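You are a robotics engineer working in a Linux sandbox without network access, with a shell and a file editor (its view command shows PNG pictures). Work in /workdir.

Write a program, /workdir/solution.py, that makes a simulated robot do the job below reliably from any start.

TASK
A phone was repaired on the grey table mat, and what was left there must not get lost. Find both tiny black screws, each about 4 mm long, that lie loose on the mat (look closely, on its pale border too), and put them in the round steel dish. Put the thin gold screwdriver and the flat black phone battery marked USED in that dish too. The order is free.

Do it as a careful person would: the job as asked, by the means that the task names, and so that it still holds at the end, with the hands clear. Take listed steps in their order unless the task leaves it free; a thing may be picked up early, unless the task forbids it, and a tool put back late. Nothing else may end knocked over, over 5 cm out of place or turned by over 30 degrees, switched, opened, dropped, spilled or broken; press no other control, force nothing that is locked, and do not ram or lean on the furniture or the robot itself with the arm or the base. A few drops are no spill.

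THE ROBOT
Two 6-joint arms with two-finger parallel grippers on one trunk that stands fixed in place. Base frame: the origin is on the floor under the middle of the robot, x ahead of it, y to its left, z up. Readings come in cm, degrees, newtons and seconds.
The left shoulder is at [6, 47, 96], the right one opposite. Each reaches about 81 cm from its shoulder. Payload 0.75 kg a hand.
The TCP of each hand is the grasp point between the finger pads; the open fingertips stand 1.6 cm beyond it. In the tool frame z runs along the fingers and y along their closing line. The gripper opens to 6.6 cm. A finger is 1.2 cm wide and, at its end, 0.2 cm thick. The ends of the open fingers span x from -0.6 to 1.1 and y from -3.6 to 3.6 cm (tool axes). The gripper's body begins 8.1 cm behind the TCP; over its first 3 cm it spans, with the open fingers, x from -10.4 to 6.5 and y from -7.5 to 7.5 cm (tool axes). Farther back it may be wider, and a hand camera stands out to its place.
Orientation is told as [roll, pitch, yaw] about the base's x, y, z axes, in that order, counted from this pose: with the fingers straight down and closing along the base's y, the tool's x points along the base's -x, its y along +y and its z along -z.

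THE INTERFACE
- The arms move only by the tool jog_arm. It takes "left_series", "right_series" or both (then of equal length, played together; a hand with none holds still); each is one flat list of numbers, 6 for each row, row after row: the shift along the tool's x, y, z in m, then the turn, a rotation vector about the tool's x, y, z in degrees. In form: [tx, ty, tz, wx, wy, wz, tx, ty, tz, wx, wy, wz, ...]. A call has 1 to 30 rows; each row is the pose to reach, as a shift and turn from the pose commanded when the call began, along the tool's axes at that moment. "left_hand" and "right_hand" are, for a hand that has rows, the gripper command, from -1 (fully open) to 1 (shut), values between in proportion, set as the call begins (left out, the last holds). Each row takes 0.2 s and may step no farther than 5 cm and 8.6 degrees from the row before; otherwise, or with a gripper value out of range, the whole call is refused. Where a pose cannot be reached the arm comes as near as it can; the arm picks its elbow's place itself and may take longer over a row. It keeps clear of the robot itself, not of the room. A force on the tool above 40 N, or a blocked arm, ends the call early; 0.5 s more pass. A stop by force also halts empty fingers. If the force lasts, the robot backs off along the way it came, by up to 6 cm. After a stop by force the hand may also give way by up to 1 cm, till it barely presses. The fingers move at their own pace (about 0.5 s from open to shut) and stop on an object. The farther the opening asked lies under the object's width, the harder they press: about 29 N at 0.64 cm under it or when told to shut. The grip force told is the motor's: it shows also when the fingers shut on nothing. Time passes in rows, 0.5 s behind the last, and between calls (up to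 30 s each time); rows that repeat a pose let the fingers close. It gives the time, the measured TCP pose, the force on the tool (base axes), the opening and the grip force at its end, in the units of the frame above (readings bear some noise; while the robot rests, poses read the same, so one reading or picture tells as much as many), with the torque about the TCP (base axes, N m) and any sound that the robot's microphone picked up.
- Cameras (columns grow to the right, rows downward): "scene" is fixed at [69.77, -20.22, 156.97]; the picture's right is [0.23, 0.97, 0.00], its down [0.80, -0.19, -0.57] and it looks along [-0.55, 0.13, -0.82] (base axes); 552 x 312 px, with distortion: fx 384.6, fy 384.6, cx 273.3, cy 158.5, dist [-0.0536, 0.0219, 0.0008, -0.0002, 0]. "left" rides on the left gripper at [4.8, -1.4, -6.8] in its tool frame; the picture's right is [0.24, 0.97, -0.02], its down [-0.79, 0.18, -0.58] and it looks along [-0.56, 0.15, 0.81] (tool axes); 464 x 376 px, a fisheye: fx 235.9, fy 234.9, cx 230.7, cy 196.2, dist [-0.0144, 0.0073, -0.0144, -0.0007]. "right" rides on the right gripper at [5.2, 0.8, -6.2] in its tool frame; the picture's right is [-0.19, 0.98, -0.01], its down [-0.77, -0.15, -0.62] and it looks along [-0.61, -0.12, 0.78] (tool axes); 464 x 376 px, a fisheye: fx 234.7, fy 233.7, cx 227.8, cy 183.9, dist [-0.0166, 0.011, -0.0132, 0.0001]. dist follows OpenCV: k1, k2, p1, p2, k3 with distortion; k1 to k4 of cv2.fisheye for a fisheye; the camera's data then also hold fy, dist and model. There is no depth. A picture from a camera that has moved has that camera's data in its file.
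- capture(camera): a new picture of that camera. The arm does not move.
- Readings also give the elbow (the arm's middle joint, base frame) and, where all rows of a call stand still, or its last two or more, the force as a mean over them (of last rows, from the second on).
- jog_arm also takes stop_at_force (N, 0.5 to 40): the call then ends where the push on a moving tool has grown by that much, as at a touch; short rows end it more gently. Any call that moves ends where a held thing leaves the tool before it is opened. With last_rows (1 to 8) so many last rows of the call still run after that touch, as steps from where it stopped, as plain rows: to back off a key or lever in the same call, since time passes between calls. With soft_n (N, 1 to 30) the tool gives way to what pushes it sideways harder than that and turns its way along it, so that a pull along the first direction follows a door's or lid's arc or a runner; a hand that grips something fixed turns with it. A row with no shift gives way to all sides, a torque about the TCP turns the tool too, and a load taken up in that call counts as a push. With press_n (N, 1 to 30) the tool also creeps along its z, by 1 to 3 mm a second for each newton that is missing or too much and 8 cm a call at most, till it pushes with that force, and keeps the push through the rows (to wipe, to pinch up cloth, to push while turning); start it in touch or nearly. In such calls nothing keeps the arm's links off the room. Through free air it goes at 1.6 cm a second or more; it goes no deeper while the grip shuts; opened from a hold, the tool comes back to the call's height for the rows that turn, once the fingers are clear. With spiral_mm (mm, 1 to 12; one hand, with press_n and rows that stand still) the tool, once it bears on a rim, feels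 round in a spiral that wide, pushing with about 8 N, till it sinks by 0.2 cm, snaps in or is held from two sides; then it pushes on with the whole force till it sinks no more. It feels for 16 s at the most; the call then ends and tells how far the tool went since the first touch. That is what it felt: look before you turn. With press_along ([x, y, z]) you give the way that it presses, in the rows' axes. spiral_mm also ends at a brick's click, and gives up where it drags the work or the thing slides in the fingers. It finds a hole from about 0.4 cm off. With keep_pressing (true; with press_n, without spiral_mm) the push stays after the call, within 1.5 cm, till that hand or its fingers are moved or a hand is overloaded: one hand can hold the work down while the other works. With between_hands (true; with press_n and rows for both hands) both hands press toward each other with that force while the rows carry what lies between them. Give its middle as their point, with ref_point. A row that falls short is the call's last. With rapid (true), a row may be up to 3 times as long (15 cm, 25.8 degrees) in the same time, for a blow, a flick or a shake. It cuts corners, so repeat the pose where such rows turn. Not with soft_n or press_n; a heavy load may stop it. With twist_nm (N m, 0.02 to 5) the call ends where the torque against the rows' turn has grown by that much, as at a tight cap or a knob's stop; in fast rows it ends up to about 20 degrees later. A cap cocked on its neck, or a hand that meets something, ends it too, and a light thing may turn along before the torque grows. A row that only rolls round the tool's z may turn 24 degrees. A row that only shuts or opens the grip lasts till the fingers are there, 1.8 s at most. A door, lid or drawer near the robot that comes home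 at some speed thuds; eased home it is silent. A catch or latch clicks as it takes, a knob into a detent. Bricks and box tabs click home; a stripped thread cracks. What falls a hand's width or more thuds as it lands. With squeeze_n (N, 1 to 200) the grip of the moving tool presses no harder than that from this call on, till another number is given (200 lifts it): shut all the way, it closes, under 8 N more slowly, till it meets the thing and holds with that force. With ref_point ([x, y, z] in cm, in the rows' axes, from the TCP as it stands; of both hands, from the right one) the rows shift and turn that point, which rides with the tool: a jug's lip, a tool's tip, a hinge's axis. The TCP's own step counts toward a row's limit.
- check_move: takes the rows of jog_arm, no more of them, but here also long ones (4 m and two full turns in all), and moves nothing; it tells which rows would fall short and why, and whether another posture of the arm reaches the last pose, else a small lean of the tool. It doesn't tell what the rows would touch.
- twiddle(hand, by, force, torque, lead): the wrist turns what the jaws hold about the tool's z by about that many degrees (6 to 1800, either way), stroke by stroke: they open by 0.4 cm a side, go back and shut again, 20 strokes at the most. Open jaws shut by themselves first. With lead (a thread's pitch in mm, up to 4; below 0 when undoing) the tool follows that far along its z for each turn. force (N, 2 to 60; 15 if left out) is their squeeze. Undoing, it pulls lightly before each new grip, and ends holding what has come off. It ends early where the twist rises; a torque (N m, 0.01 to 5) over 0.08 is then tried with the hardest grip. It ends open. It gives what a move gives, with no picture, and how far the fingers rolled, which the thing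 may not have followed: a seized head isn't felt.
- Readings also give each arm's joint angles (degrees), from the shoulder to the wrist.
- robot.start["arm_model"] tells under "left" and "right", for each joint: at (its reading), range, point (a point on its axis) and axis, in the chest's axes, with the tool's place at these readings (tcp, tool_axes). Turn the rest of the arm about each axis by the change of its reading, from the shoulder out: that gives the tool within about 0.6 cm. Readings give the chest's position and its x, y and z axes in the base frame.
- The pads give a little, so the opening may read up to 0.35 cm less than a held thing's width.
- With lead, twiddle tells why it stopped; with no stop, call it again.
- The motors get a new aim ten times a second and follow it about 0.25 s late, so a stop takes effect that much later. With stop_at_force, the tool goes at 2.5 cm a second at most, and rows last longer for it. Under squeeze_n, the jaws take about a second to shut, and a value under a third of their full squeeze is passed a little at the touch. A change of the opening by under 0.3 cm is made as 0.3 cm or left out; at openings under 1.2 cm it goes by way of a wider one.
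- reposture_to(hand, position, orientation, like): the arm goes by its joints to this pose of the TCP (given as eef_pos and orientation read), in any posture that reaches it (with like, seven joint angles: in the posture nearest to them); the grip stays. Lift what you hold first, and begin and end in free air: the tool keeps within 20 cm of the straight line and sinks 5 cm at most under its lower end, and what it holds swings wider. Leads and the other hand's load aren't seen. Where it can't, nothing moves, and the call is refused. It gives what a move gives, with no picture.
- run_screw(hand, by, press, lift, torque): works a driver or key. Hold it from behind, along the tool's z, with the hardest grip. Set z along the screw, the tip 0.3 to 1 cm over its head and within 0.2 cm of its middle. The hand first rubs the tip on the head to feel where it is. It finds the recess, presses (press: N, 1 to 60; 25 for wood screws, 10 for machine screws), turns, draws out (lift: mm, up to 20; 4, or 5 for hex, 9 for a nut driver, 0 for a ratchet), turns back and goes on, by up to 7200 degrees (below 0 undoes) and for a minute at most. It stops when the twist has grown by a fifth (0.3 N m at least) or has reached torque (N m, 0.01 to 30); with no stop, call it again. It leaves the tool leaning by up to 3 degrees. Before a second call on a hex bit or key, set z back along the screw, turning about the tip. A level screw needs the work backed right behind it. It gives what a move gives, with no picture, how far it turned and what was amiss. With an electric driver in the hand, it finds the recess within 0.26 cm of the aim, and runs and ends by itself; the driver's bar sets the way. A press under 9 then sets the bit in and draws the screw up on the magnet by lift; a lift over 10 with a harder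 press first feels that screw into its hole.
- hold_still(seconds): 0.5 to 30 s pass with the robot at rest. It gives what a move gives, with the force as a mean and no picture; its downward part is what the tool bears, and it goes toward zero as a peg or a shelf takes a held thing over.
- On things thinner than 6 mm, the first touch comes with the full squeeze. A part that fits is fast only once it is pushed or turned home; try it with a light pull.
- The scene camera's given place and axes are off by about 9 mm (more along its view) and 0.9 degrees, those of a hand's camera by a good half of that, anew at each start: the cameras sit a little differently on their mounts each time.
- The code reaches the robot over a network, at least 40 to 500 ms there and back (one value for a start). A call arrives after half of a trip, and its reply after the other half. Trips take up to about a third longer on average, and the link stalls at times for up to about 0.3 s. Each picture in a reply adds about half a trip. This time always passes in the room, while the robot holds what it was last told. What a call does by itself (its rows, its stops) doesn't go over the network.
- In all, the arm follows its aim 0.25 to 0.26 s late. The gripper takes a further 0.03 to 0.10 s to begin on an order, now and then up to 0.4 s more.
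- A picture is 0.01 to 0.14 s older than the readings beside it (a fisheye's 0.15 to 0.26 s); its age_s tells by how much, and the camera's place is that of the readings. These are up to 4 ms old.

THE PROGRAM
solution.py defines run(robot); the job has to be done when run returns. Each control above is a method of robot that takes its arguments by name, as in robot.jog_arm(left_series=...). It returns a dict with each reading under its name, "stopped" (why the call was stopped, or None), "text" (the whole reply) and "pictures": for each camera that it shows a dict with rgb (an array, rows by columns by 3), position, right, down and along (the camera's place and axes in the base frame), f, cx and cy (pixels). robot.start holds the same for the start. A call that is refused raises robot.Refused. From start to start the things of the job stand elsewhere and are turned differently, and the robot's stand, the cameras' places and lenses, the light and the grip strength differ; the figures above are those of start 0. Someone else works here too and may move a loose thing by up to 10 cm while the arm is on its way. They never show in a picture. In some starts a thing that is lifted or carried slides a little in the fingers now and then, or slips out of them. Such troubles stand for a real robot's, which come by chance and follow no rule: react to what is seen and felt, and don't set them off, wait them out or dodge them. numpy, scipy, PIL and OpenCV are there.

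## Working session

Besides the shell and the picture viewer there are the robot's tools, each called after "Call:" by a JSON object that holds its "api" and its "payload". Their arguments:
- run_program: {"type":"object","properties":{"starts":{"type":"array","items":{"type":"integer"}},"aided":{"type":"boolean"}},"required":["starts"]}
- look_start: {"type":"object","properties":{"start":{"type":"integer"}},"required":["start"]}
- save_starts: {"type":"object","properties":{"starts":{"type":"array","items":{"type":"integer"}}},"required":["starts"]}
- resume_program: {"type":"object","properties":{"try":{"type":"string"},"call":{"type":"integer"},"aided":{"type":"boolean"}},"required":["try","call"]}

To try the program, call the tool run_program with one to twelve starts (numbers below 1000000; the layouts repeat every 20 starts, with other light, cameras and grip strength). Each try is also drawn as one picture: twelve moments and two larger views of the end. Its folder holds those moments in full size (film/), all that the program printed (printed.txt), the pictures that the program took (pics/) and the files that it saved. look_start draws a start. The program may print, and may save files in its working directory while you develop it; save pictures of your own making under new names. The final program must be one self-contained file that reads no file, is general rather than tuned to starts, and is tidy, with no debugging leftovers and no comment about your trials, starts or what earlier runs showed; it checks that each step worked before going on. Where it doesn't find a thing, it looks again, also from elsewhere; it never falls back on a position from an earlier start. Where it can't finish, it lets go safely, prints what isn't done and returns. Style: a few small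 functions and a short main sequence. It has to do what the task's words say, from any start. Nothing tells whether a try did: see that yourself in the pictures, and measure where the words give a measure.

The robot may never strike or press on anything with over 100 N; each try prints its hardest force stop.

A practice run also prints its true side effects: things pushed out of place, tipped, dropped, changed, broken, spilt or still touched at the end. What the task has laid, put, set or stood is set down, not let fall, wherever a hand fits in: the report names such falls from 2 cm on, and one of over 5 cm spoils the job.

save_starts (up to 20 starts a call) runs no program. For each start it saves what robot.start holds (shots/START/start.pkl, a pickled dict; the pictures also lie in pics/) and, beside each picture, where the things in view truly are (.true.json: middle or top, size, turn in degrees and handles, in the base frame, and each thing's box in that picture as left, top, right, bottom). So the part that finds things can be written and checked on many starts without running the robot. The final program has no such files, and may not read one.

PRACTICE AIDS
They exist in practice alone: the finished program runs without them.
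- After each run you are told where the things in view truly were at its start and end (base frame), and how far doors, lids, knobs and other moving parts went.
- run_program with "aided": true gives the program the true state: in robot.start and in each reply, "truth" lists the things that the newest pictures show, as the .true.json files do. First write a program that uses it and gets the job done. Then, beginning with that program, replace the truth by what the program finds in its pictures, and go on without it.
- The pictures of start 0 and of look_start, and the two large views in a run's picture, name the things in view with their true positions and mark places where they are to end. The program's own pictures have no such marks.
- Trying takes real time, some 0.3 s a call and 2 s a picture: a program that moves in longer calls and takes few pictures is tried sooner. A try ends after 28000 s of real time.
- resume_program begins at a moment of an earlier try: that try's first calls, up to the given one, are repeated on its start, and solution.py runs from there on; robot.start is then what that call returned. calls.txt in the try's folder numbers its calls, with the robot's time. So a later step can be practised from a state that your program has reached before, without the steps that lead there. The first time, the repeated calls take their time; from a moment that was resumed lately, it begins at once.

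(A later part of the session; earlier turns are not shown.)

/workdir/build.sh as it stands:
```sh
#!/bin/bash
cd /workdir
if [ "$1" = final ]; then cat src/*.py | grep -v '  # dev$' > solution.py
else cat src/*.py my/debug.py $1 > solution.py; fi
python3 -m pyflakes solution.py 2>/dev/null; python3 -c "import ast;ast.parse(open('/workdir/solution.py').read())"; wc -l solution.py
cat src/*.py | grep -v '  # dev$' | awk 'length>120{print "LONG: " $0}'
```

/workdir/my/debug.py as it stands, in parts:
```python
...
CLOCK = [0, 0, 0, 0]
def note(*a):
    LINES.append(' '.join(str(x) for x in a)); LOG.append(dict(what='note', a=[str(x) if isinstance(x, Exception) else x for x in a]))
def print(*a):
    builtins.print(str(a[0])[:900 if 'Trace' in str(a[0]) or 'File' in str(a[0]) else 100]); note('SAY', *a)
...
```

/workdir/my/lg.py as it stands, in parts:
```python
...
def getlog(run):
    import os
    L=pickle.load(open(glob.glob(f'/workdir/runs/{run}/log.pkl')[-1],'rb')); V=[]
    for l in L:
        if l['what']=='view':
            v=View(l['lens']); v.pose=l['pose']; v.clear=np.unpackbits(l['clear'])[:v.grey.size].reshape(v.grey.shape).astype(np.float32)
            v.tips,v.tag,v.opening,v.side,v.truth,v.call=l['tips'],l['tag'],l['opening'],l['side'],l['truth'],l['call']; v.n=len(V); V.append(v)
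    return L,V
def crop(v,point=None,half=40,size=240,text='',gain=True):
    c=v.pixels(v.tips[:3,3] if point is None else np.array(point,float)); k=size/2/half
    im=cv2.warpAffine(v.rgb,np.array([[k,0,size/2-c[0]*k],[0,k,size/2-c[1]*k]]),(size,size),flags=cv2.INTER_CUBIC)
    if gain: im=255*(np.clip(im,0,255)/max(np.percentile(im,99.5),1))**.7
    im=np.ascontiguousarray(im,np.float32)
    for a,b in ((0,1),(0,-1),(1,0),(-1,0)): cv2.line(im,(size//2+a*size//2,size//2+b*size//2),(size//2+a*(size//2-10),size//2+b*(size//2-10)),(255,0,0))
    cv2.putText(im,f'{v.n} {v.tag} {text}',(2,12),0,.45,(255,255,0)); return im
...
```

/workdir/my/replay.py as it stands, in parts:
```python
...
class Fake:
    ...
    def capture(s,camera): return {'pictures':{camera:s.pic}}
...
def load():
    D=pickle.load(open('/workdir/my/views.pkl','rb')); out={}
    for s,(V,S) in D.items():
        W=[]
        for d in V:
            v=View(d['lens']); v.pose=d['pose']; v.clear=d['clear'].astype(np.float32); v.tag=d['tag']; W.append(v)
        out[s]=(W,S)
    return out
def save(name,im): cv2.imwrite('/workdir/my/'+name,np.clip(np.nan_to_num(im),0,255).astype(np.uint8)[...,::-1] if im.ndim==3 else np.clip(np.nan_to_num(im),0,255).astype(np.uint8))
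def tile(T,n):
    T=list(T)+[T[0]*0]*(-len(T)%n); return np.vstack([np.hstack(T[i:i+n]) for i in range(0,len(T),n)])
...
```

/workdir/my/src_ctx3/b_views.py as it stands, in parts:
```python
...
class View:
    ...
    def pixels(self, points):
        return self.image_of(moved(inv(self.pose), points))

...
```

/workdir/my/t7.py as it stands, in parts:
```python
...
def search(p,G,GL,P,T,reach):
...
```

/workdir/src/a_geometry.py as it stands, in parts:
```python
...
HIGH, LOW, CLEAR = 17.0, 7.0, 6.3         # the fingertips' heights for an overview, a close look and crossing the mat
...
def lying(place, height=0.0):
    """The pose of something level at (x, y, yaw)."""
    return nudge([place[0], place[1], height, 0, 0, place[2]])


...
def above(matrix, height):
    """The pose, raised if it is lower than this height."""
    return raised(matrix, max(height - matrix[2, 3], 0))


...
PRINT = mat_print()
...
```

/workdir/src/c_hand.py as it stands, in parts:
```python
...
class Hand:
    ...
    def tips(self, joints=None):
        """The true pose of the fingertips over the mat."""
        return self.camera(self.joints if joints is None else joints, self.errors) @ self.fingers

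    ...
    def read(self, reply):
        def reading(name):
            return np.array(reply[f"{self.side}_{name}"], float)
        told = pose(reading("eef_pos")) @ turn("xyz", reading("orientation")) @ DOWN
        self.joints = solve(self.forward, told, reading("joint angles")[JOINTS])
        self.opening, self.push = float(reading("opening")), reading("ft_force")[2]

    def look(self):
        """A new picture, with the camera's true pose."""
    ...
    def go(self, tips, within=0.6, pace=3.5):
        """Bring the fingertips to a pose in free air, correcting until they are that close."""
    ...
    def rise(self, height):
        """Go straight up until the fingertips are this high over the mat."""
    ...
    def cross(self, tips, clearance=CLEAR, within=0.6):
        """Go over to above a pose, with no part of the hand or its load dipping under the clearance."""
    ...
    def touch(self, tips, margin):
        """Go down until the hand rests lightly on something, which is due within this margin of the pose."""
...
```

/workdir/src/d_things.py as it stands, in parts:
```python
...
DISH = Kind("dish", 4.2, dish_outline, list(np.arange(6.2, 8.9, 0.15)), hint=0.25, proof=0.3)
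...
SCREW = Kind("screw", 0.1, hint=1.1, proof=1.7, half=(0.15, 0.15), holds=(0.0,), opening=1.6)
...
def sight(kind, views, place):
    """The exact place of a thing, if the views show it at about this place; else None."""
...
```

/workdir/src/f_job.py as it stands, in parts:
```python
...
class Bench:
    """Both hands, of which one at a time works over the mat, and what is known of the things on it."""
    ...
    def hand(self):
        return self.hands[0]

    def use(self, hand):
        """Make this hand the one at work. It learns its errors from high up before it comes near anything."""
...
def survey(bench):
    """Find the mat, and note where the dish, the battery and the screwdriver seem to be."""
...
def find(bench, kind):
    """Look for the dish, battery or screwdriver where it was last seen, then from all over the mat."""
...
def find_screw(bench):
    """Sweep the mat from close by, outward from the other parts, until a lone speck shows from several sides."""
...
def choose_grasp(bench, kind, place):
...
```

View /workdir/my/a.png

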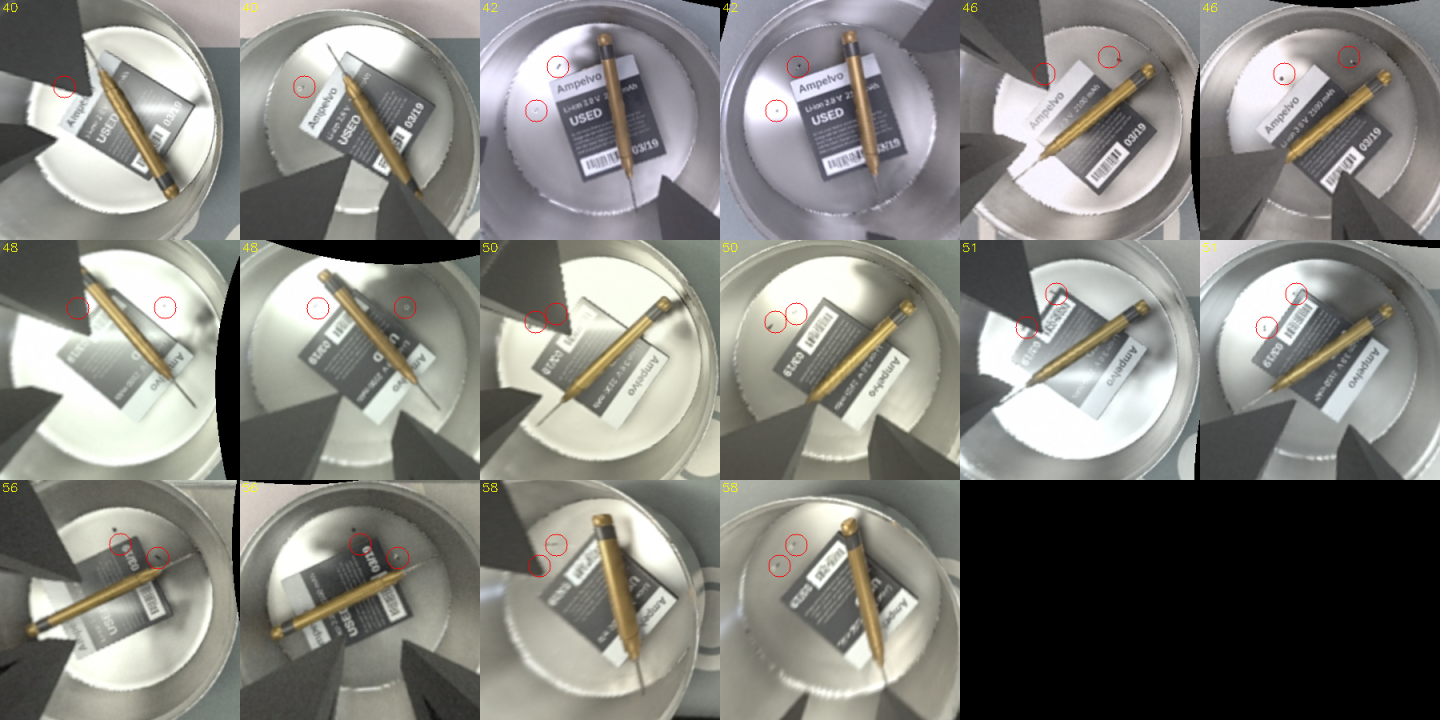

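```bash
cd /workdir && python3 - <<'E'
import glob,re
for d in sorted(glob.glob('runs/01[014]_*')):
    L=[l for l in open(d+'/trace.txt').read().split('\n') if 'SOUND' not in l]; out=[]
    for i,l in enumerate(L):
        if l.startswith('AIM screw '):
            f=lambda j,k: float(re.search(k+r' (-?[\d.]+)',L[j]).group(1))
            j=i-1
            while ' n1 ' in L[j]: j-=1
            p=lambda j:[float(x) for x in re.search(r'\[([^]]*)\]',L[j]).group(1).split()]
            out.append('press %.0f op %.2f %.2f %.2f shift %.2f tilt %d'%(f(i-1,'fz')-f(j,'fz'),f(i+1,' op'),f(i+2,' op'),f(i+3,' op'),sum((a-b)**2 for a,b in zip(p(i-1),p(i+2)))**.5,f(i-1,'tilt')))
    print(d[9:],' | '.join(out))
E
cd my && python3 - <<'E'
from lg import *
L,V=getlog('014_start40')
save('a.png',tile([crop(V[i],[-13.55,-18.15,.1],half=22,size=220) for i in (10,11,12,13,14,15)],6))
E
```

```text
start14 press 5 op 0.29 0.20 0.21 shift 0.13 tilt 0 | press 4 op 0.39 0.21 0.21 shift 0.12 tilt 0
start3 press 2 op 0.42 0.29 0.29 shift 0.20 tilt 0 | press 1 op 0.42 0.19 0.19 shift 0.15 tilt 0
start6 press 6 op 0.27 0.20 0.20 shift 0.32 tilt 1 | press 2 op 0.43 0.31 0.31 shift 0.21 tilt 1
start8 press 5 op 0.27 0.20 0.20 shift 0.34 tilt 0 | press 7 op 0.27 0.20 0.20 shift 0.04 tilt 0
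start10 press 5 op 0.27 0.18 0.21 shift 0.06 tilt 0 | press 1 op 0.24 0.21 0.21 shift 0.14 tilt 0Traceback (most recent call last):
  File "<stdin>", line 10, in <module>
  File "<stdin>", line 6, in <lambda>
AttributeError: 'NoneType' object has no attribute 'group'
```

View /workdir/my/a.png

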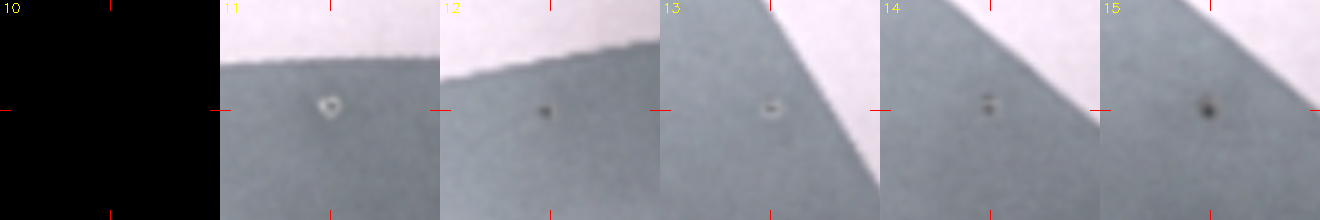

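```bash
cd /workdir/my && cat > t33.py <<'E'
from lg import *
import re,os,sys
for d in sorted(glob.glob(f'/workdir/runs/{sys.argv[1]}_*')):
    L=[l for l in open(d+'/trace.txt').read().split('\n') if l.startswith('    call') or l.startswith('AIM') or l.startswith('  view')]; out=[]
    T=[l['tips'] for l in pickle.load(open(d+'/log.pkl','rb')) if l['what']=='view']
    for i,l in enumerate(L):
        if l.startswith('  view'): n=int(l.split()[0][4:])
        if l.startswith('AIM screw '):
            f=lambda j,k: float(re.search(k+r' (-?[\d.]+)',L[j]).group(1))
            p=lambda j:np.array([float(x) for x in re.search(r'\[([^]]*)\]',L[j]).group(1).split()])[:3]
            e=[p(i)+(p(j)-p(i-1))@T[n][:3,:3] for j in (i-1,i+1,i+2)]
            out.append('x %5.2f %5.2f %5.2f y %5.2f %5.2f %5.2f op %.2f %.2f'%(*[a[0] for a in e],*[a[1] for a in e],f(i+1,' op'),f(i+2,' op')))
    print('%3s'%d.split('start')[1],' | '.join(out[:2]))
E
python3 t33.py '01[014]'; grep -E "call(4[3-9]|5[0-6]) t" ../runs/014_start40/trace.txt | sed 's/tilt 0//; s/  */ /g'
```

```text
 14 x  0.09  0.08  0.03 y -0.17 -0.05 -0.06 op 0.29 0.20 | x -0.06 -0.00 -0.07 y  0.03  0.15  0.15 op 0.39 0.21
  3 x  0.03 -0.03 -0.04 y  0.02 -0.18 -0.17 op 0.42 0.29 | x  0.17  0.18  0.18 y -0.02  0.14  0.13 op 0.42 0.19
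  6 x  0.01  0.04  0.02 y -0.08  0.35  0.24 op 0.27 0.20 | x  0.02  0.03  0.02 y -0.03  0.24  0.18 op 0.43 0.31
  8 x  0.01 -0.01 -0.01 y  0.06  0.40  0.40 op 0.27 0.20 | x -0.05 -0.05 -0.05 y -0.03 -0.08 -0.07 op 0.27 0.20
 10 x -0.05 -0.07 -0.09 y -0.08 -0.10 -0.13 op 0.27 0.18 | x -0.02 -0.03 -0.06 y  0.03  0.17  0.17 op 0.24 0.21
 11 x  0.06  0.03  0.03 y -0.02 -0.32 -0.32 op 0.32 0.32 | x  0.03  0.06  0.05 y  0.01 -0.26 -0.24 op 0.25 0.18
 15 x  0.02  0.00  0.02 y -0.26 -0.11 -0.03 op 0.44 0.14 | x -0.08 -0.05 -0.05 y -0.02 -0.06 -0.06 op 0.31 0.20
 17 x  0.24  0.22  0.22 y -0.05  0.21  0.21 op 0.35 0.35 | x -0.04 -0.04 -0.07 y -0.03  0.17  0.16 op 0.39 0.20
 20 x  0.05 -0.00 -0.01 y  0.02 -0.35 -0.31 op 0.33 0.26 | x  0.00 -0.02 -0.02 y -0.07 -0.11 -0.11 op 0.23 0.00
 22 x  0.04  0.01 -0.03 y  0.04  0.07  0.07 op 0.26 0.20 | x  0.01  0.02  0.01 y -0.03  0.22  0.20 op 0.35 0.29
 32 x  0.11  0.14  0.13 y  0.02 -0.18 -0.18 op 0.35 0.35 | x -0.04 -0.04 -0.05 y  0.07  0.11  0.10 op 0.35 0.20
 39 x  0.07  0.05  0.03 y  0.01  0.53  0.50 op 0.49 0.46 | x  0.03  0.03  0.02 y -0.02 -0.38 -0.38 op 0.32 0.32
 40 x  0.06  0.01 -0.01 y -0.01 -0.19 -0.19 op 0.49 0.00 | x -0.02 -0.04 -0.07 y  0.07  0.35  0.31 op 0.32 0.16
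 42 x -0.07 -0.09 -0.10 y -0.02  0.23  0.18 op 0.46 0.29 | x -0.03 -0.02 -0.03 y -0.01  0.10  0.07 op 0.25 0.19
 46 x  0.01  0.04  0.03 y  0.05  0.40  0.36 op 0.42 0.18 | x -0.21 -0.20 -0.20 y -0.02 -0.26 -0.26 op 0.36 0.36
 48 x  0.02  0.00  0.01 y  0.14  0.17  0.03 op 0.34 0.21 | x  0.01 -0.00 -0.01 y  0.02  0.32  0.32 op 0.26 0.18
 50 x -0.06 -0.12 -0.14 y -0.04 -0.15 -0.12 op 0.26 0.18 | x  0.10  0.10  0.10 y  0.00  0.01  0.02 op 0.41 0.18
 51 x  0.11  0.07  0.07 y  0.06 -0.27 -0.27 op 0.35 0.35 | x  0.06  0.08  0.08 y -0.06 -0.26 -0.27 op 0.30 0.18
 56 x  0.00 -0.04 -0.04 y -0.02  0.15  0.15 op 0.35 0.34 | x  0.06  0.02 -0.03 y -0.14 -0.48 -0.50 op 0.29 0.20
 58 x -0.05 -0.04 -0.04 y -0.03  0.10  0.13 op 0.47 0.15 | x  0.05 -0.00 -0.02 y  0.06 -0.11 -0.10 op 0.27 0.17
 call43 t81 r n4 [-13.61 -18.16 2.56] lag [-0.07 -0.07 0.29 0.17 -0.45 -0.19] el 110 fz 6.6 F 8 op 3.29 
 call45 t82 r n2 [-13.69 -18.28 2.5 ] lag [-0.02 0.01 -0.03 0.04 -0.22 0.04] el 110 fz 5.4 F 7 op 1.6 G
 call46 t84 r n5 [-13.54 -18.16 1.24] lag [-0.05 -0.14 0.32 0.04 -0.45 -0. ] el 111 fz 6.3 F 8 op 1.6 
 call47 t86 r n4 [-13.58 -18.22 0.45] lag [-0.04 -0.06 0.17 0.07 -0.4 -0.05] el 111 fz 6.7 F 8 op 1.6 
 call48 t87 r n1 [-13.6 -18.28 0.22] lag [-0.03 -0.2 0.14 0.09 -0.45 -0.06] el 111 fz 7.0 F 7 op 1.6 
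 call49 t88 r n1 [-13.59 -18.26 0.13] lag [-0.04 -0.19 0.2 0.1 -0.52 -0.07] el 111 fz 5.4 F 5 op 1.6 
 call50 t88 r n1 [-13.58 -18.26 0.01] lag [-0.02 -0.2 0.22 0.1 -0.53 -0.06] el 111 fz 5.5 F 6 op 1.6 
 call51 t89 r n1 [-13.58 -18.25 -0.08] lag [-0.03 -0.17 0.25 0.1 -0.58 -0.07] el 111 fz 6.7 F 7 op 1.6 
 call52 t90 r n1 [-13.57 -18.23 -0.08] lag [-0.03 0.02 0.21 0.09 -0.64 -0.06] el 111 fz 9.5 F 10 op 1.6 
 call53 t91 r n1 [-13.56 -18.23 -0.08] lag [-0.08 0.19 0.23 0.24 -0.82 -0.22] el 111 fz 13.0 F 13 op 1.6 
 call54 t92 r n1 [-13.56 -18.23 -0.08] lag [-0.08 -0. 0.2 0.24 -0.6 -0.22] el 111 fz 11.3 F 11 op 1.6 
 call55 t94 r n2 [-13.38 -18.28 -0.09] lag [ 0.18 0. 0.16 0.22 -0.36 0.05] el 111 fz 14.0 F 16 op 0.49 G
 call56 t95 r n2 [-13.37 -18.26 -0.08] lag [ 0.19 -0.02 0.24 0.22 -0.41 0.06] el 111 fz 10.4 F 11 op 0.0 G
```

```bash
cd /workdir && sed -n 53,58p runs/014_start40/calls.txt | cut -c1-200; cat > solution.py <<'E'
def run(robot):
    def show(r): print(r.get('right_opening'), r.get('right_finger_force'), r.get('right_ft_force'), r.get('right_eef_pos'), [(t['centre'], t['size'], t.get('tilt')) for t in r.get('truth') or [] if t['name']=='tiny screw'], 'thud' in r['text'])
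    def grip(o, s=200): r=robot.jog_arm(right_series=[0]*12, right_hand=1-2*o/6.6, squeeze_n=s); show(r)
    show(robot.start)
    show(robot.capture(camera='right'))
    grip(2.5)
    show(robot.capture(camera='right'))
E
```

```text
53 91.2 s jog_arm
54 92.2 s jog_arm
55 93.5 s jog_arm
56 94.6 s jog_arm
57 96.8 s jog_arm
58 98.5 s jog_arm
```

Call:
{"api": "resume_program", "payload": {"try": "014_start40", "call": 55, "aided": true}}

```text
start 40: the program ran to its end; ended at 96 s after 3 calls; force stops 0; side effects: mat is still touched; picture: runs/015_start40/film.png
truly, at the start (base frame, cm): steel parts dish middle [34.0, -8.2, 79.1], turned -139.0 degrees; precision screwdriver middle [35.7, 12.3, 77.2], turned 28.0 degrees; used phone battery middle [40.3, -24.0, 77.0], turned 77.0 degrees; screwdriver swivel cap middle [38.3, 7.5, 77.2], turned to 0.0 degrees (shut 0.0, open 360.0); table mat middle [44.2, 1.0, 76.7], turned -94.0 degrees; red glasses middle [44.3, 22.0, 78.7], turned -63.0 degrees; red glasses left arm middle [44.7, 21.7, 77.4], turned to -0.0 degrees (shut 0.0, open 84.0); red glasses right arm middle [44.5, 22.6, 77.2], turned to -0.0 degrees (shut 0.0, open 84.0); black glasses middle [51.4, 19.9, 78.6], turned -50.0 degrees; green phone middle [55.5, -3.0, 77.3], turned 174.0 degrees; black glasses left arm middle [52.0, 19.8, 77.4], turned to -0.0 degrees (shut 0.0, open 84.0); black glasses right arm middle [51.6, 20.6, 77.2], turned to -0.0 degrees (shut 0.0, open 84.0); charging plug middle [68.6, -29.1, 77.0], turned 30.0 degrees; black pry stick middle [68.8, -8.9, 76.9], turned -108.0 degrees; new phone battery middle [73.1, 7.8, 76.8], turned -73.0 degrees
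truly, at the end (base frame, cm): steel parts dish middle [34.0, -8.2, 79.1], turned -139.0 degrees; tiny screw middle [26.7, -19.3, 77.0], turned -112.0 degrees; precision screwdriver middle [35.7, 12.3, 77.2], turned 28.0 degrees; used phone battery middle [40.3, -24.0, 77.0], turned 77.0 degrees; table mat middle [44.2, 1.0, 76.7], turned -94.0 degrees; green phone middle [55.5, -3.0, 77.3], turned 174.0 degrees; red glasses middle [44.3, 22.0, 78.7], turned -63.0 degrees; black pry stick middle [68.8, -8.9, 76.9], turned -108.0 degrees; red glasses left arm middle [44.7, 21.8, 77.4], turned to -0.0 degrees (shut 0.0, open 84.0); red glasses right arm middle [44.5, 22.6, 77.2], turned to -0.0 degrees (shut 0.0, open 84.0); charging plug middle [68.6, -29.1, 77.0], turned 30.0 degrees; black glasses middle [51.4, 19.9, 78.6], turned -50.0 degrees; black glasses left arm middle [52.0, 19.8, 77.4], turned to -0.0 degrees (shut 0.0, open 84.0); black glasses right arm middle [51.6, 20.6, 77.2], turned to -0.0 degrees (shut 0.0, open 84.0)
truly, parts that move: screwdriver swivel cap turns from 0 (shut) to 360 (open) degrees: 0 at the start, 0 to 0 on the way, 0 at the end; red glasses left arm turns from 0 (shut) to 84 (open) degrees: -0 at the start, -0 to -0 on the way, -0 at the end; red glasses right arm turns from 0 (shut) to 84 (open) degrees: -0 at the start, -0 to -0 on the way, -0 at the end; black glasses left arm turns from 0 (shut) to 84 (open) degrees: -0 at the start, -0 to -0 on the way, -0 at the end; black glasses right arm turns from 0 (shut) to 84 (open) degrees: -0 at the start, -0 to -0 on the way, -0 at the end
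0.49 3.2 [4.2, 6.1, 14.9] [29.62, -16.16, 78.33] [] False
None None None None [([26.7, -19.3, 77.0], [0.3, 0.3, 0.3], 0)] False
2.47 0.1 [0.4, 0.9, -0.1] [29.53, -16.1, 78.34] [([26.7, -19.3, 77.0], [0.3, 0.3, 0.3], 0)] False
None None None None [([26.7, -19.3, 77.0], [0.3, 0.3, 0.3], 0)] False
```

```bash
cd /workdir && ls runs/015_start40/pics | tail -6; python3 - <<'E'
import cv2,glob,numpy as np
F=sorted(glob.glob('/workdir/runs/015_start40/pics/*right.png'))[-2:]
cv2.imwrite('/workdir/my/a.png',np.hstack([cv2.resize(cv2.imread(f)[110:210,180:300],None,fx=4,fy=4,interpolation=cv2.INTER_CUBIC) for f in F]))
E
```

```text
072_right.json
072_right.png
074_right.json
074_right.png
```

View /workdir/my/a.png

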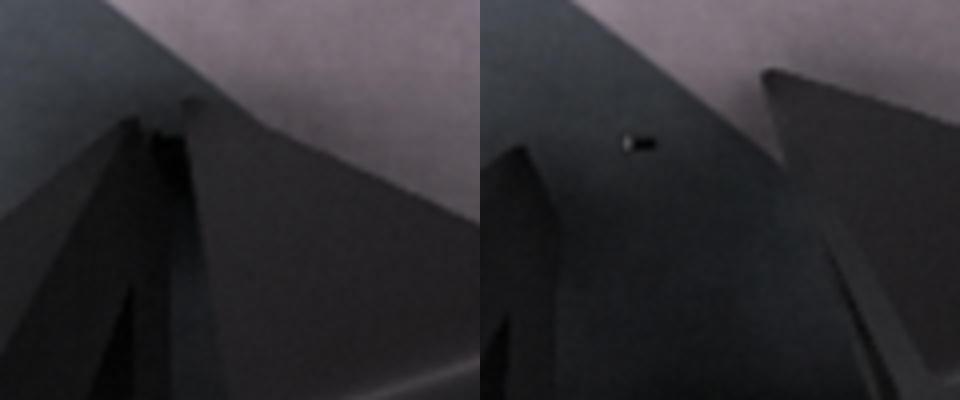

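```bash
cd /workdir; cat > my/x2.py <<'E'
# dev experiment: ways of shutting on a screw, mostly end to end
def _run(robot):
    bench = Bench(robot); survey(bench); bench.dish = find(bench, DISH); rng = np.random.default_rng(1)
    def g(o, s=200):
        hand.grip(o, s); log.append('%.2f/%.0f' % (hand.opening, CLOCK[2][hand.side + '_finger_force']))
    def v0(): g(0.3); g(0, 6)
    def v1(): g(0.02)
    def v2(): g(0.35); g(0.02, 5)
    place = None
    for n, variant in enumerate([v2] * 16 + [v1] * 16 + [v0] * 16):
        if place is None:
            place = find_screw(bench); hand, tips = choose_grasp(bench, SCREW, place); grasp = inv(tips) @ lying(place)
            bench.use(hand); hand.cross(above(tips, LOW))
        place[2] = (-45, 45)[n % 2] + rng.uniform(-12, 12); log = []
        hand.go(above(lying(place) @ inv(grasp), 3.0), pace=8)
        if n % 16 == 0: hand.grip(1.6); variant(); note('VAR empty', variant.__name__, *log); log = []
        hand.grip(3.3); seen = sight(SCREW, [hand.look()], place); place = place if seen is None else seen
        hand.grip(1.6); hand.touch(lying(place) @ inv(grasp), 0.45); at = hand.tips()
        variant(); hand.rise(1.0); held = hand.opening
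        note('VAR', variant.__name__, seen is not None, *log, '%.2f/%.0f' % (held, CLOCK[2][hand.side + '_finger_force']))
        with suppress(Trouble): hand.touch(at, 0.4)
        place[:2] = (hand.tips() @ grasp)[:2, 3]
        hand.grip(1.6); hand.rise(2.0)
        if held < 0.08: place = None; bench.tried[:] = 0
_command0 = _command
def _command(self, path, **o):
    with suppress(Stopped): _command0(self, path, **o)
E
sed -i 's/pace=8)/pace=4)/' my/x2.py; ./build.sh my/x2.py
```

```text
1132 solution.py
```

Call:
{"api": "run_program", "payload": {"starts": [40,15], "aided": true}}

```text
start 40: the program ran to its end; ended at 1914 s after 1328 calls; force stops 2, the hardest at 40 N; side effects: none; picture: runs/016_start40/film.png
truly, at the start (base frame, cm): steel parts dish middle [34.0, -8.2, 79.1], turned -139.0 degrees; precision screwdriver middle [35.7, 12.3, 77.2], turned 28.0 degrees; used phone battery middle [40.3, -24.0, 77.0], turned 77.0 degrees; screwdriver swivel cap middle [38.3, 7.5, 77.2], turned to 0.0 degrees (shut 0.0, open 360.0); table mat middle [44.2, 1.0, 76.7], turned -94.0 degrees; red glasses middle [44.3, 22.0, 78.7], turned -63.0 degrees; red glasses left arm middle [44.7, 21.7, 77.4], turned to -0.0 degrees (shut 0.0, open 84.0); red glasses right arm middle [44.5, 22.6, 77.2], turned to -0.0 degrees (shut 0.0, open 84.0); black glasses middle [51.4, 19.9, 78.6], turned -50.0 degrees; green phone middle [55.5, -3.0, 77.3], turned 174.0 degrees; black glasses left arm middle [52.0, 19.8, 77.4], turned to -0.0 degrees (shut 0.0, open 84.0); black glasses right arm middle [51.6, 20.6, 77.2], turned to -0.0 degrees (shut 0.0, open 84.0); charging plug middle [68.6, -29.1, 77.0], turned 30.0 degrees; black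 pry stick middle [68.8, -8.9, 76.9], turned -108.0 degrees; new phone battery middle [73.1, 7.8, 76.8], turned -73.0 degrees
truly, at the end (base frame, cm): steel parts dish middle [34.7, -7.5, 79.1], turned -141.0 degrees; precision screwdriver middle [36.2, 12.7, 77.2], turned 27.0 degrees; used phone battery middle [40.4, -23.7, 77.0], turned 77.0 degrees; table mat middle [44.9, 1.6, 76.7], turned -95.0 degrees; screwdriver swivel cap middle [38.7, 7.8, 77.2], turned to -0.0 degrees (shut 0.0, open 360.0); phone volume rocker middle [51.4, -6.8, 77.4], turned to 0.0 degrees (shut 0.0, open 3.0); green phone middle [55.9, -2.8, 77.3], turned 173.0 degrees; red glasses middle [44.8, 22.3, 78.7], turned -64.0 degrees; red glasses left arm middle [45.2, 22.0, 77.4], turned to -0.0 degrees (shut 0.0, open 84.0); red glasses right arm middle [45.1, 22.9, 77.2], turned to -0.0 degrees (shut 0.0, open 84.0); black glasses middle [51.9, 20.1, 78.6], turned -50.0 degrees; black glasses left arm middle [52.5, 20.1, 77.4], turned to -0.0 degrees (shut 0.0, open 84.0); black glasses right arm middle [52.1, 20.8, 77.2], turned to -0.0 degrees (shut 0.0, open 84.0); black pry stick middle [68.8, -8.9, 76.9], turned -108.0 degrees; new phone battery middle [73.1, 7.8, 76.8], turned -73.0 degrees; yellow sim card middle [75.0, 0.7, 76.6], turned -140.0 degrees
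truly, parts that move: screwdriver swivel cap turns from 0 (shut) to 360 (open) degrees: 0 at the start, 0 to 0 on the way, -0 at the end; red glasses left arm turns from 0 (shut) to 84 (open) degrees: -0 at the start, -0 to -0 on the way, -0 at the end; red glasses right arm turns from 0 (shut) to 84 (open) degrees: -0 at the start, -0 to -0 on the way, -0 at the end; black glasses left arm turns from 0 (shut) to 84 (open) degrees: -0 at the start, -0 to -0 on the way, -0 at the end; black glasses right arm turns from 0 (shut) to 84 (open) degrees: -0 at the start, -0 to -0 on the way, -0 at the end; phone volume rocker turns from 0 (shut) to 3 (open) degrees: 0 at the start, 0 to 0 on the way, 0 at the end; phone power button slides from 0 (shut) to 1 (open) mm: -0 at the start, -0 to -0 on the way, -0 at the end; spray button slides from 0 (shut) to 5 (open) mm: -0 at the start, -0 to -0 on the way, -0 at the end
Traceback (most recent call last):
  File "solution.py", line 1102, in run
    try: _run(Spy(robot))
         ~~~~^^^^^^^^^^^^
  File "solution.py", line 1117, in _run
    place = find_screw(bench); hand, tips = choose_grasp(bench, SCREW, place); grasp = inv(tips) @ lying(place)
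  File "solution.py", line 887, in find_screw
    return find_screw_in_dish(bench)
  File "solution.py", line 899, in find_screw_in_dish
    raise NotFound("a screw was not found")
<run_path>.NotFound: a screw was not found

start 15: the program ran to its end; ended at 1885 s after 1381 calls; force stops 1, the hardest at 40 N; side effects: the hand isn't clear of screw; picture: runs/016_start15/film.png
truly, at the start (base frame, cm): steel parts dish middle [50.8, -59.1, 78.6], turned -86.0 degrees; precision screwdriver middle [64.5, -44.2, 76.7], turned -136.0 degrees; used phone battery middle [40.9, -72.2, 76.5], turned -125.0 degrees; table mat middle [63.1, -60.1, 76.2], turned -139.0 degrees
truly, at the end (base frame, cm): 
truly, parts that move: red glasses left arm turns from 0 (shut) to 84 (open) degrees: -0 at the start, -0 to -0 on the way, -0 at the end; black glasses left arm turns from 0 (shut) to 84 (open) degrees: -0 at the start, -0 to -0 on the way, -0 at the end; black glasses right arm turns from 0 (shut) to 84 (open) degrees: -0 at the start, -0 to -0 on the way, -0 at the end; red glasses right arm turns from 0 (shut) to 84 (open) degrees: -0 at the start, -0 to -0 on the way, -0 at the end; screwdriver swivel cap turns from 0 (shut) to 360 (open) degrees: -0 at the start, -0 to -0 on the way, 0 at the end; phone volume rocker turns from 0 (shut) to 3 (open) degrees: 0 at the start, 0 to 0 on the way, 0 at the end; phone power button slides from 0 (shut) to 1 (open) mm: -0 at the start, -0 to -0 on the way, -0 at the end
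```

```bash
cd /workdir && for d in runs/016*; do echo $d; grep -E "^VAR|SOUND|STOP" $d/trace.txt | sed 's/VAR //; s/True //' | cut -c1-40 | paste -sd'|' ; done
```

```text
runs/016_start15
empty v2 0.44/0 0.00/17|v2 0.31/7 0.31/7 0.31/7|v2 0.41/1 0.20/7 0.20/7|v2 0.37/1 0.31/7 0.31/7|v2 0.51/2 0.20/7 0.20/7|v2 0.48/0 0.24/6 0.24/7|v2 0.44/0 0.03/24 0.03/23|v2 0.48/0 0.03/22 0.03/22|v2 0.37/2 0.00/28 0.00/24|v2 0.31/0 0.00/30 0.00/30|v2 0.31/1 0.03/31 0.03/31|v2 0.37/2 0.00/28 0.00/28|v2 0.44/0 0.24/6 0.24/7|v2 0.31/0 0.00/31 0.00/28|v2 0.51/2 0.20/6 0.20/7|v2 0.37/2 0.31/7 0.31/7|v2 0.27/0 0.20/7 0.20/7|empty v1 0.00/23|v1 0.24/31 0.24/31|v1 0.17/31 0.17/31|v1 0.27/31 0.27/32|v1 0.14/31 0.14/31|v1 0.17/30 0.17/32|v1 0.17/31 0.17/31|v1 0.03/30 0.03/31|v1 0.27/31 0.27/31|v1 0.14/31 0.14/31|v1 0.03/31 0.03/31|v1 0.17/31 0.17/31|v1 0.14/31 0.14/31|v1 0.17/31 0.17/31|v1 0.14/31 0.14/31|v1 0.00/28 0.00/25|v1 0.14/31 0.14/31|empty v0 0.31/0 0.00/23|v0 0.27/1 0.10/4 0.10/4|v0 0.37/0 0.00/20 0.00/20|v0 0.27/1 0.03/31 0.03/31|v0 0.41/2 0.07/28 0.00/26|v0 0.27/1 0.00/31 0.00/31|v0 0.27/2 0.03/31 0.03/31|STOP jog_arm stopped in row 2 (right han|v0 0.31/4 0.00/31 0.00/31|v0 0.27/1 0.00/31 0.00/31|v0 0.27/2 0.00/31 0.00/29|v0 0.27/0 0.20/8 0.20/8|v0 0.37/2 0.20/8 0.20/8|v0 0.37/1 0.20/9 0.20/8|STOP jog_arm stopped in row 5 (right han|v0 0.34/4 0.34/4 0.00/22|v0 0.27/1 0.20/8 0.20/8|v0 0.24/31 0.31/7 0.31/8|v0 0.34/0 0.20/8 0.20/8
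runs/016_start40
STOP jog_arm stopped in row 4 (right han|empty v2 0.40/0 0.00/21|STOP jog_arm stopped in row 1 (right han|v2 0.38/0 0.00/21 0.00/20|v2 0.38/2 0.16/7 0.18/8|v2 0.45/2 0.29/7 0.29/8|v2 0.36/2 0.20/7 0.20/8|v2 0.41/0 0.29/7 0.29/7|v2 0.58/6 0.58/6 0.00/18|v2 0.31/0 0.16/8 0.16/7|v2 0.52/5 0.52/5 0.29/7|v2 0.29/0 0.11/33 0.20/7|v2 0.52/4 0.52/4 0.29/7|v2 0.31/0 0.20/8 0.20/7|v2 0.32/1 0.27/7 0.29/7|v2 0.34/1 0.18/8 0.18/7|v2 0.43/3 0.27/7 0.29/7|v2 0.32/1 0.11/32 0.20/7|v2 0.56/5 0.56/4 0.00/14|empty v1 0.00/26|v1 0.13/33 0.13/33|v1 0.22/33 0.22/32|v1 0.13/33 0.13/32|v1 0.22/34 0.22/33|v1 0.11/33 0.11/33|v1 0.22/33 0.22/32|v1 0.13/33 0.13/33|v1 0.11/33 0.11/33|v1 0.13/33 0.13/33|v1 0.22/33 0.22/33|v1 0.13/33 0.13/33|v1 0.22/33 0.22/33|v1 0.13/33 0.13/33|v1 0.22/33 0.22/33|v1 0.11/33 0.11/33|v1 0.22/33 0.22/33|empty v0 0.22/0 0.00/25|v0 0.32/0 0.16/8 0.16/8|v0 0.47/3 0.09/26 0.09/26|v0 False 0.40/2 0.00/20 0.00/19|v0 0.40/4 0.38/4 0.18/9|v0 0.45/6 0.40/5 0.25/9|v0 0.32/4 0.31/3 0.18/9|v0 0.41/5 0.40/5 0.27/8|v0 0.47/3 0.16/8 0.16/7|v0 0.40/6 0.38/5 0.27/8|v0 0.50/4 0.20/7 0.20/7|v0 False 0.34/0 0.00/22 0.00/23
```

```bash
cd /workdir && f() { cut -c1-170 | sed 's/  */ /g; s/\[ /[/g; s/tilt /T/'; }; grep -m1 -B4 -A5 STOP runs/016_start40/trace.txt | f; echo; grep -m1 -B4 -A1 STOP runs/016_start15/trace.txt | f; echo; grep -m1 -B17 "0.48/0 0.03/22" runs/016_start15/trace.txt | f
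```

```text
 call37 t72 r n7 [-13.54 -18.2 7.02] T0 lag [-0.05 -0.25 -0.54 0.04 -0.17 -0.17] el 108 fz 0.0 F 16 op 6.61 
 call38 t75 r n12 [-14.29 -18.13 3.78] T1 lag [-0.66 1. 0.09 -0.62 -1.73 2.4 ] el 111 fz 25.7 F 28 op 6.5 
 call39 t76 r n4 [-14.29 -17.99 3.69] T1 lag [-1.01 1.54 -0.1 -0.84 -1.88 2.89] el 111 fz 32.7 F 35 op 6.46 
 call40 t78 r n4 [-14.22 -17.99 3.67] T1 lag [-1.29 2.12 -0.16 -1.08 -1.69 2.64] el 111 fz 31.4 F 38 op 6.52 
STOP jog_arm stopped in row 4 (right hand): the force on the tool passed its limit at 40 N (the readings are from after the
 call42 t80 r n4 [-14.38 -18.25 3.26] T1 lag [-0.17 -1.55 -0.42 0.12 -0.09 -0.39] el 111 fz -4.9 F 5 op 6.61 
 call43 t82 r n2 [-14.34 -18.2 3.26] T1 lag [-0.16 -1.57 -0.38 0.1 0.03 -0.37] el 111 fz -3.3 F 6 op 1.58 G
 call44 t83 r n2 [-14.3 -18.26 3.27] T1 lag [0.02 -1.51 -0.45 -0.08 0.03 0.04] el 111 fz -5.3 F 7 op 0.4 G
 call45 t84 r n2 [-14.23 -18.33 3.28] T1 lag [0.05 -1.5 -0.46 0.21 -0.02 -0.24] el 111 fz -4.6 F 5 op 0.0 G
VAR empty v2 0.40/0 0.00/21

 call1117 t1522 r n1 [-5.17 -18.34 0.09] T1 lag [-0.02 0.53 0.1 -0.94 -0.97 1.21] el 96 fz 8.7 F 9 op 1.6 
 call1118 t1523 r n1 [-5.12 -18.34 0.04] T1 lag [0. 0.64 0.06 -0.93 -0.9 1.13] el 96 fz 14.1 F 15 op 1.6 
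 call1119 t1524 r n1 [-5.12 -18.34 0.04] T1 lag [0. 0.32 0.04 -0.93 -0.56 1.13] el 96 fz 10.0 F 11 op 1.6 
 call1120 t1525 r n2 [-5.17 -18.26 0.07] T1 lag [-0.05 0.39 -0.03 -1.12 -0.54 1.1 ] el 96 fz 10.4 F 12 op 0.31 G
STOP jog_arm stopped in row 2 (right hand): the force on the tool passed its limit at 40 N (the readings are from after the
 call1122 t1526 r n2 [-5.04 -18.33 0.12] T1 lag [-0.02 -1.56 -0.33 -0.23 -0.19 -0.01] el 96 fz -3.3 F 4 op 0.0 G

 call217 t296 r n2 [-4.37 -18.69 7.04] T0 lag [0.08 -2.38 -0.09 -0.34 -0.14 0.63] el 91 fz -4.4 F 17 op 1.63 
 call218 t299 r n11 [-4.48 -18.67 3.05] T0 lag [0.14 0.23 -0.72 -0.47 0.41 0.34] el 94 fz 3.6 F 5 op 1.63 
 call219 t300 r n2 [-4.58 -18.75 2.95] T0 lag [0.12 0.07 -0.66 -0.3 0.1 0.22] el 94 fz 4.1 F 6 op 3.33 G
 view19 call220 right m8 corr [0.01 0.01 -0.01] ff True
speck 1 0.24 9.42 [-4.31 -18.64]
 call221 t301 r n2 [-4.59 -18.73 2.95] T0 lag [0.06 0.05 -0.62 -0.19 0.04 0.09] el 94 fz 3.1 F 9 op 1.63 G
 call222 t303 r n5 [-4.38 -18.68 1.27] T0 lag [0.18 -0.15 0.01 -0.35 -0.56 0.36] el 94 fz 5.4 F 5 op 1.63 
 call223 t304 r n4 [-4.24 -18.63 0.41] T1 lag [0.2 -0.12 -0.16 -0.36 0.03 0.36] el 94 fz 3.9 F 6 op 1.63 
 call224 t305 r n1 [-4.35 -18.66 0.33] T1 lag [0.19 -0.07 -0.21 -0.37 -0.1 0.36] el 94 fz 5.0 F 5 op 1.63 
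 call225 t306 r n1 [-4.35 -18.67 0.28] T1 lag [0.2 0.02 -0.22 -0.37 -0.19 0.38] el 94 fz 5.9 F 6 op 1.63 
 call226 t307 r n1 [-4.39 -18.67 0.14] T1 lag [0.17 -0.02 -0.18 -0.31 -0.32 0.31] el 94 fz 5.1 F 6 op 1.63 
 call227 t308 r n1 [-4.37 -18.68 0.02] T1 lag [0.18 -0.05 -0.13 -0.32 -0.34 0.34] el 94 fz 6.0 F 6 op 1.63 
 call228 t308 r n1 [-4.37 -18.68 -0.02] T1 lag [0.18 0.05 -0.12 -0.32 -0.45 0.34] el 94 fz 8.1 F 9 op 1.63 
 call229 t309 r n1 [-4.37 -18.68 -0.02] T1 lag [0.18 -0.05 -0.13 -0.32 -0.34 0.34] el 94 fz 6.0 F 6 op 1.63 
 call230 t310 r n2 [-4.37 -18.6 -0.03] T1 lag [0.07 -0.05 -0.16 -0.26 -0.22 0.19] el 94 fz 7.2 F 7 op 0.48 G
 call231 t312 r n2 [-4.34 -18.52 0.02] T1 lag [0.03 0.08 -0.3 -0.38 0.06 0.23] el 95 fz 6.8 F 10 op 0.03 G
 call232 t314 r n5 [-4.29 -18.5 0.92] T1 lag [0.17 -2.48 -0.28 -0.35 0.41 0.21] el 94 fz -8.1 F 16 op 0.03 
VAR v2 True 0.48/0 0.03/22 0.03/22
```

```bash
cd /workdir && for s in 40 15; do grep -E "^(speck|again)" runs/016_start$s/trace.txt | sed -E 's/speck 1 [0-9.]+ ([0-9.]+)/\1/; s/  */ /g; s/[][]//g' | awk '{if($1=="again")printf "AGAIN(%.1f,%.1f) ",$3,$4; else printf "%s(%.1f,%.1f) ",($1<1.7?"?":""),$2,$3}'; echo; done; cd my; python3 - <<'E'
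from lg import *
L,V=getlog('016_start40'); n=-1; T=[]
for l in L:
    if l['what']=='view': n+=1
    elif l['a'][0]=='speck' and l['a'][3]<1.7: T+=[crop(V[n-1],half=75,size=350),crop(V[n],half=75,size=350)]
save('a.png',tile(T[-4:],4))
E
```

```text
AGAIN(-13.6,-18.2) (-13.5,-18.1) AGAIN(-15.8,-21.6) (-15.7,-21.6) (-15.9,-21.6) (-15.7,-21.7) (-16.0,-21.6) (-16.0,-21.8) AGAIN(-16.3,-23.3) (-16.4,-23.3) (-16.4,-23.2) (-16.4,-23.3) (-16.2,-23.2) (-16.4,-23.4) (-16.1,-23.2) (-16.4,-23.4) (-16.0,-23.3) (-16.2,-23.5) (-15.8,-23.4) AGAIN(-15.9,-24.3) (-15.9,-24.7) (-15.5,-24.4) (-15.8,-24.7) (-15.4,-24.5) (-15.8,-24.8) (-15.5,-24.6) (-15.7,-24.7) (-15.3,-24.3) (-15.6,-24.1) (-15.1,-24.2) (-15.7,-24.5) (-15.1,-24.5) (-15.6,-24.7) (-15.0,-24.4) (-15.6,-24.9) (-15.0,-24.7) (-15.4,-25.0) (-14.6,-24.7) ?(-14.8,-24.2) AGAIN(-14.0,-26.6) (-13.9,-27.0) (-13.9,-26.3) (-13.7,-27.0) (-13.7,-26.5) (-13.5,-26.8) (-13.6,-26.2) (-13.3,-27.0) ?(-13.5,-26.4) AGAIN(-13.4,-26.8) AGAIN(-10.3,14.2) 
AGAIN(-4.5,-18.1) (-4.5,-18.1) (-4.8,-18.3) (-4.6,-18.6) (-4.6,-18.8) (-4.4,-18.8) (-4.5,-18.9) AGAIN(-4.3,-18.7) (-4.3,-18.6) AGAIN(-4.5,-18.9) (-4.5,-18.9) AGAIN(-4.6,-18.8) (-4.6,-18.6) AGAIN(-4.7,-18.7) (-4.7,-18.7) AGAIN(-4.8,-18.6) (-4.9,-18.5) AGAIN(-5.0,-18.6) (-5.0,-18.6) (-5.0,-18.7) AGAIN(-4.9,-18.9) (-4.8,-18.9) (-4.8,-18.8) (-4.9,-18.7) (-5.0,-19.0) (-5.3,-18.9) (-5.2,-18.6) (-5.5,-18.7) (-4.7,-18.8) (-4.4,-18.9) (-4.1,-19.0) AGAIN(-3.9,-18.7) (-4.0,-18.6) (-4.1,-19.3) (-4.1,-19.2) AGAIN(-4.0,-18.4) (-4.1,-18.4) (-4.5,-18.8) (-4.7,-19.0) (-4.9,-18.9) (-4.6,-18.5) AGAIN(-4.6,-18.3) (-4.6,-18.3) (-4.5,-18.4) (-4.5,-18.2) AGAIN(-4.5,-18.2) (-4.5,-18.1) AGAIN(-4.6,-18.2) (-4.7,-18.2) AGAIN(-4.9,-18.5) (-4.9,-18.4) AGAIN(-5.2,-18.4) (-5.2,-18.4) AGAIN(-5.2,-18.4) (-5.3,-18.3) AGAIN(-4.9,-18.9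) (-4.9,-18.8) AGAIN(-4.8,-18.8) (-4.9,-18.7) AGAIN(-3.3,-18.0) (-3.3,-18.0) (-3.1,-17.8) (-2.6,-18.0) (-2.7,-17.8) AGAIN(-2.9,-17.7) (-2.8,-17.7) (-3.3,-17.4) (-3.6,-17.5) 
```

View /workdir/my/a.png

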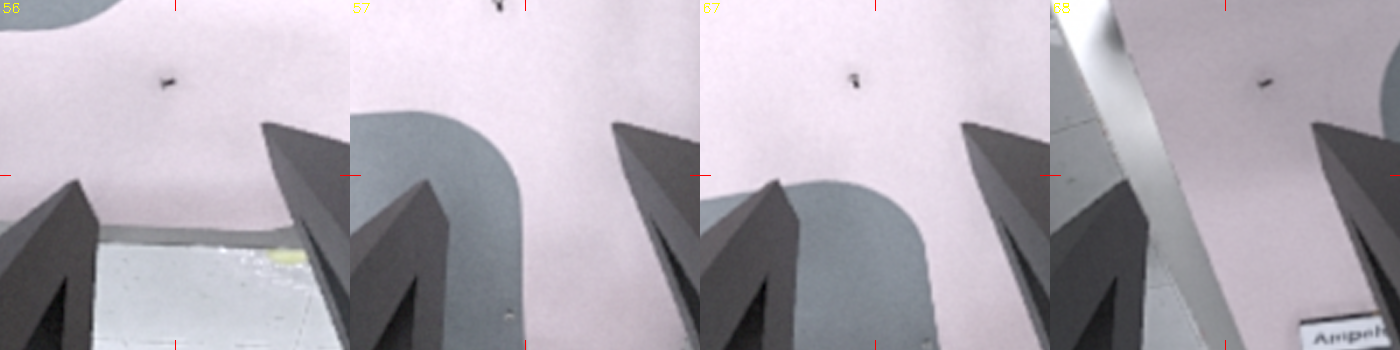

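```bash
cd /workdir && f() { cut -c1-170 | sed 's/  */ /g; s/\[ /[/g; s/tilt /T/'; }; grep -E "^  view" runs/016_start40/trace.txt | awk '{printf "%s:%s ",substr($1,5),substr($4,2)}'; echo; grep -B6 -A1 "view68 " runs/016_start40/trace.txt | f; cd my;  python3 - <<'E'
from lg import *
L,V=getlog('016_start40')
print([(v.n,t['centre'][:2],t['yaw']) for v in V[10:75:5] for t in v.truth if t['name']=='table mat'])
T=[]
for i in (66,68,69,72,80,90):
    v=V[i]; im=v.rgb.copy()
    for p in v.pixels(PRINT[:,0]): cv2.circle(im,tuple(int(x) for x in p),0,(255,0,0))
    T.append(cv2.putText(im,str(i),(2,14),0,.5,(255,255,0)))
save('a.png',tile(T,3))
E
```

```text
0:82 1:247 2:152 3:180 4:255 5:137 6:131 7:182 8:44 9:42 10:62 11:96 12:96 13:235 14:50 15:85 16:92 17:93 18:19 19:16 20:20 21:19 22:33 23:75 24:51 25:77 26:47 27:29 28:84 29:0 30:54 31:0 32:111 33:0 34:111 35:0 36:57 37:40 38:47 39:135 40:0 41:136 42:0 43:87 44:0 45:103 46:0 47:45 48:0 49:92 50:0 51:131 52:0 53:92 54:0 55:92 56:0 57:96 58:33 59:30 60:55 61:123 62:13 63:125 64:0 65:74 66:0 67:123 68:0 69:45 70:0 71:56 72:82 73:112 74:103 75:34 76:50 77:79 78:55 79:78 80:26 81:21 82:14 83:49 84:115 85:72 86:36 87:33 88:81 89:88 90:78 91:88 92:129 93:122 94:100 95:61 96:30 97:45 98:61 99:345 100:184 101:0 102:38 103:20 104:34 105:123 106:37 107:39 108:66 109:2 110:21 111:31 112:0 113:13 114:0 115:1 116:16 117:34 118:15 119:11 120:32 121:47 122:44 123:48 124:48 125:1 126:0 127:5 128:24 
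 call1164 t1657 r n1 [-13.17 -27.15 -0.25] T2 lag [0.48 0.36 -0.2 0.75 -0.02 -0.42] el 125 fz 7.8 F 8 op 0.2 
 call1165 t1659 r n2 [-13.02 -27.12 -0.23] T2 lag [0.7 0.35 -0.09 0.62 0.09 -0.1 ] el 125 fz 0.1 F 3 op 1.57 G
 call1166 t1661 r n5 [-13.2 -27.34 1.13] T2 lag [0.44 -1.8 -0.45 0.61 -0.1 -0.15] el 125 fz -10.3 F 11 op 1.58 
 call1167 t1662 r n4 [-13.33 -27.56 1.75] T2 lag [0.55 -1.86 -0.73 0.52 -0.15 -0.06] el 125 fz -10.7 F 11 op 1.58 
 call1168 t1668 r n22 [-13.2 -27.15 3.01] T0 lag [0.48 -1.74 -0.18 0.63 -0.07 -0.07] el 126 fz -8.4 F 11 op 1.58 
 call1169 t1670 r n2 [-13.24 -27.12 3.02] T0 lag [0.4 -1.73 -0.18 0.63 -0.09 -0.04] el 126 fz 0.1 F 5 op 3.29 G
 view68 call1170 right m0 corr [0.01 -0. 0.03] ff True
speck 1 0.084 0.78 [-13.5 -26.43]
[(10, [44.2, 1.0], -94.0), (15, [44.3, 1.1], -94.0), (20, [44.3, 1.1], -94.0), (25, [44.4, 1.1], -94.0), (30, [44.5, 1.2], -94.0), (35, [44.5, 1.3], -94.0), (40, [44.6, 1.3], -95.0), (45, [44.6, 1.3], -95.0), (50, [44.7, 1.4], -95.0), (55, [44.8, 1.4], -95.0), (60, [44.8, 1.5], -95.0), (65, [44.9, 1.6], -95.0), (70, [44.9, 1.6], -95.0)]
```

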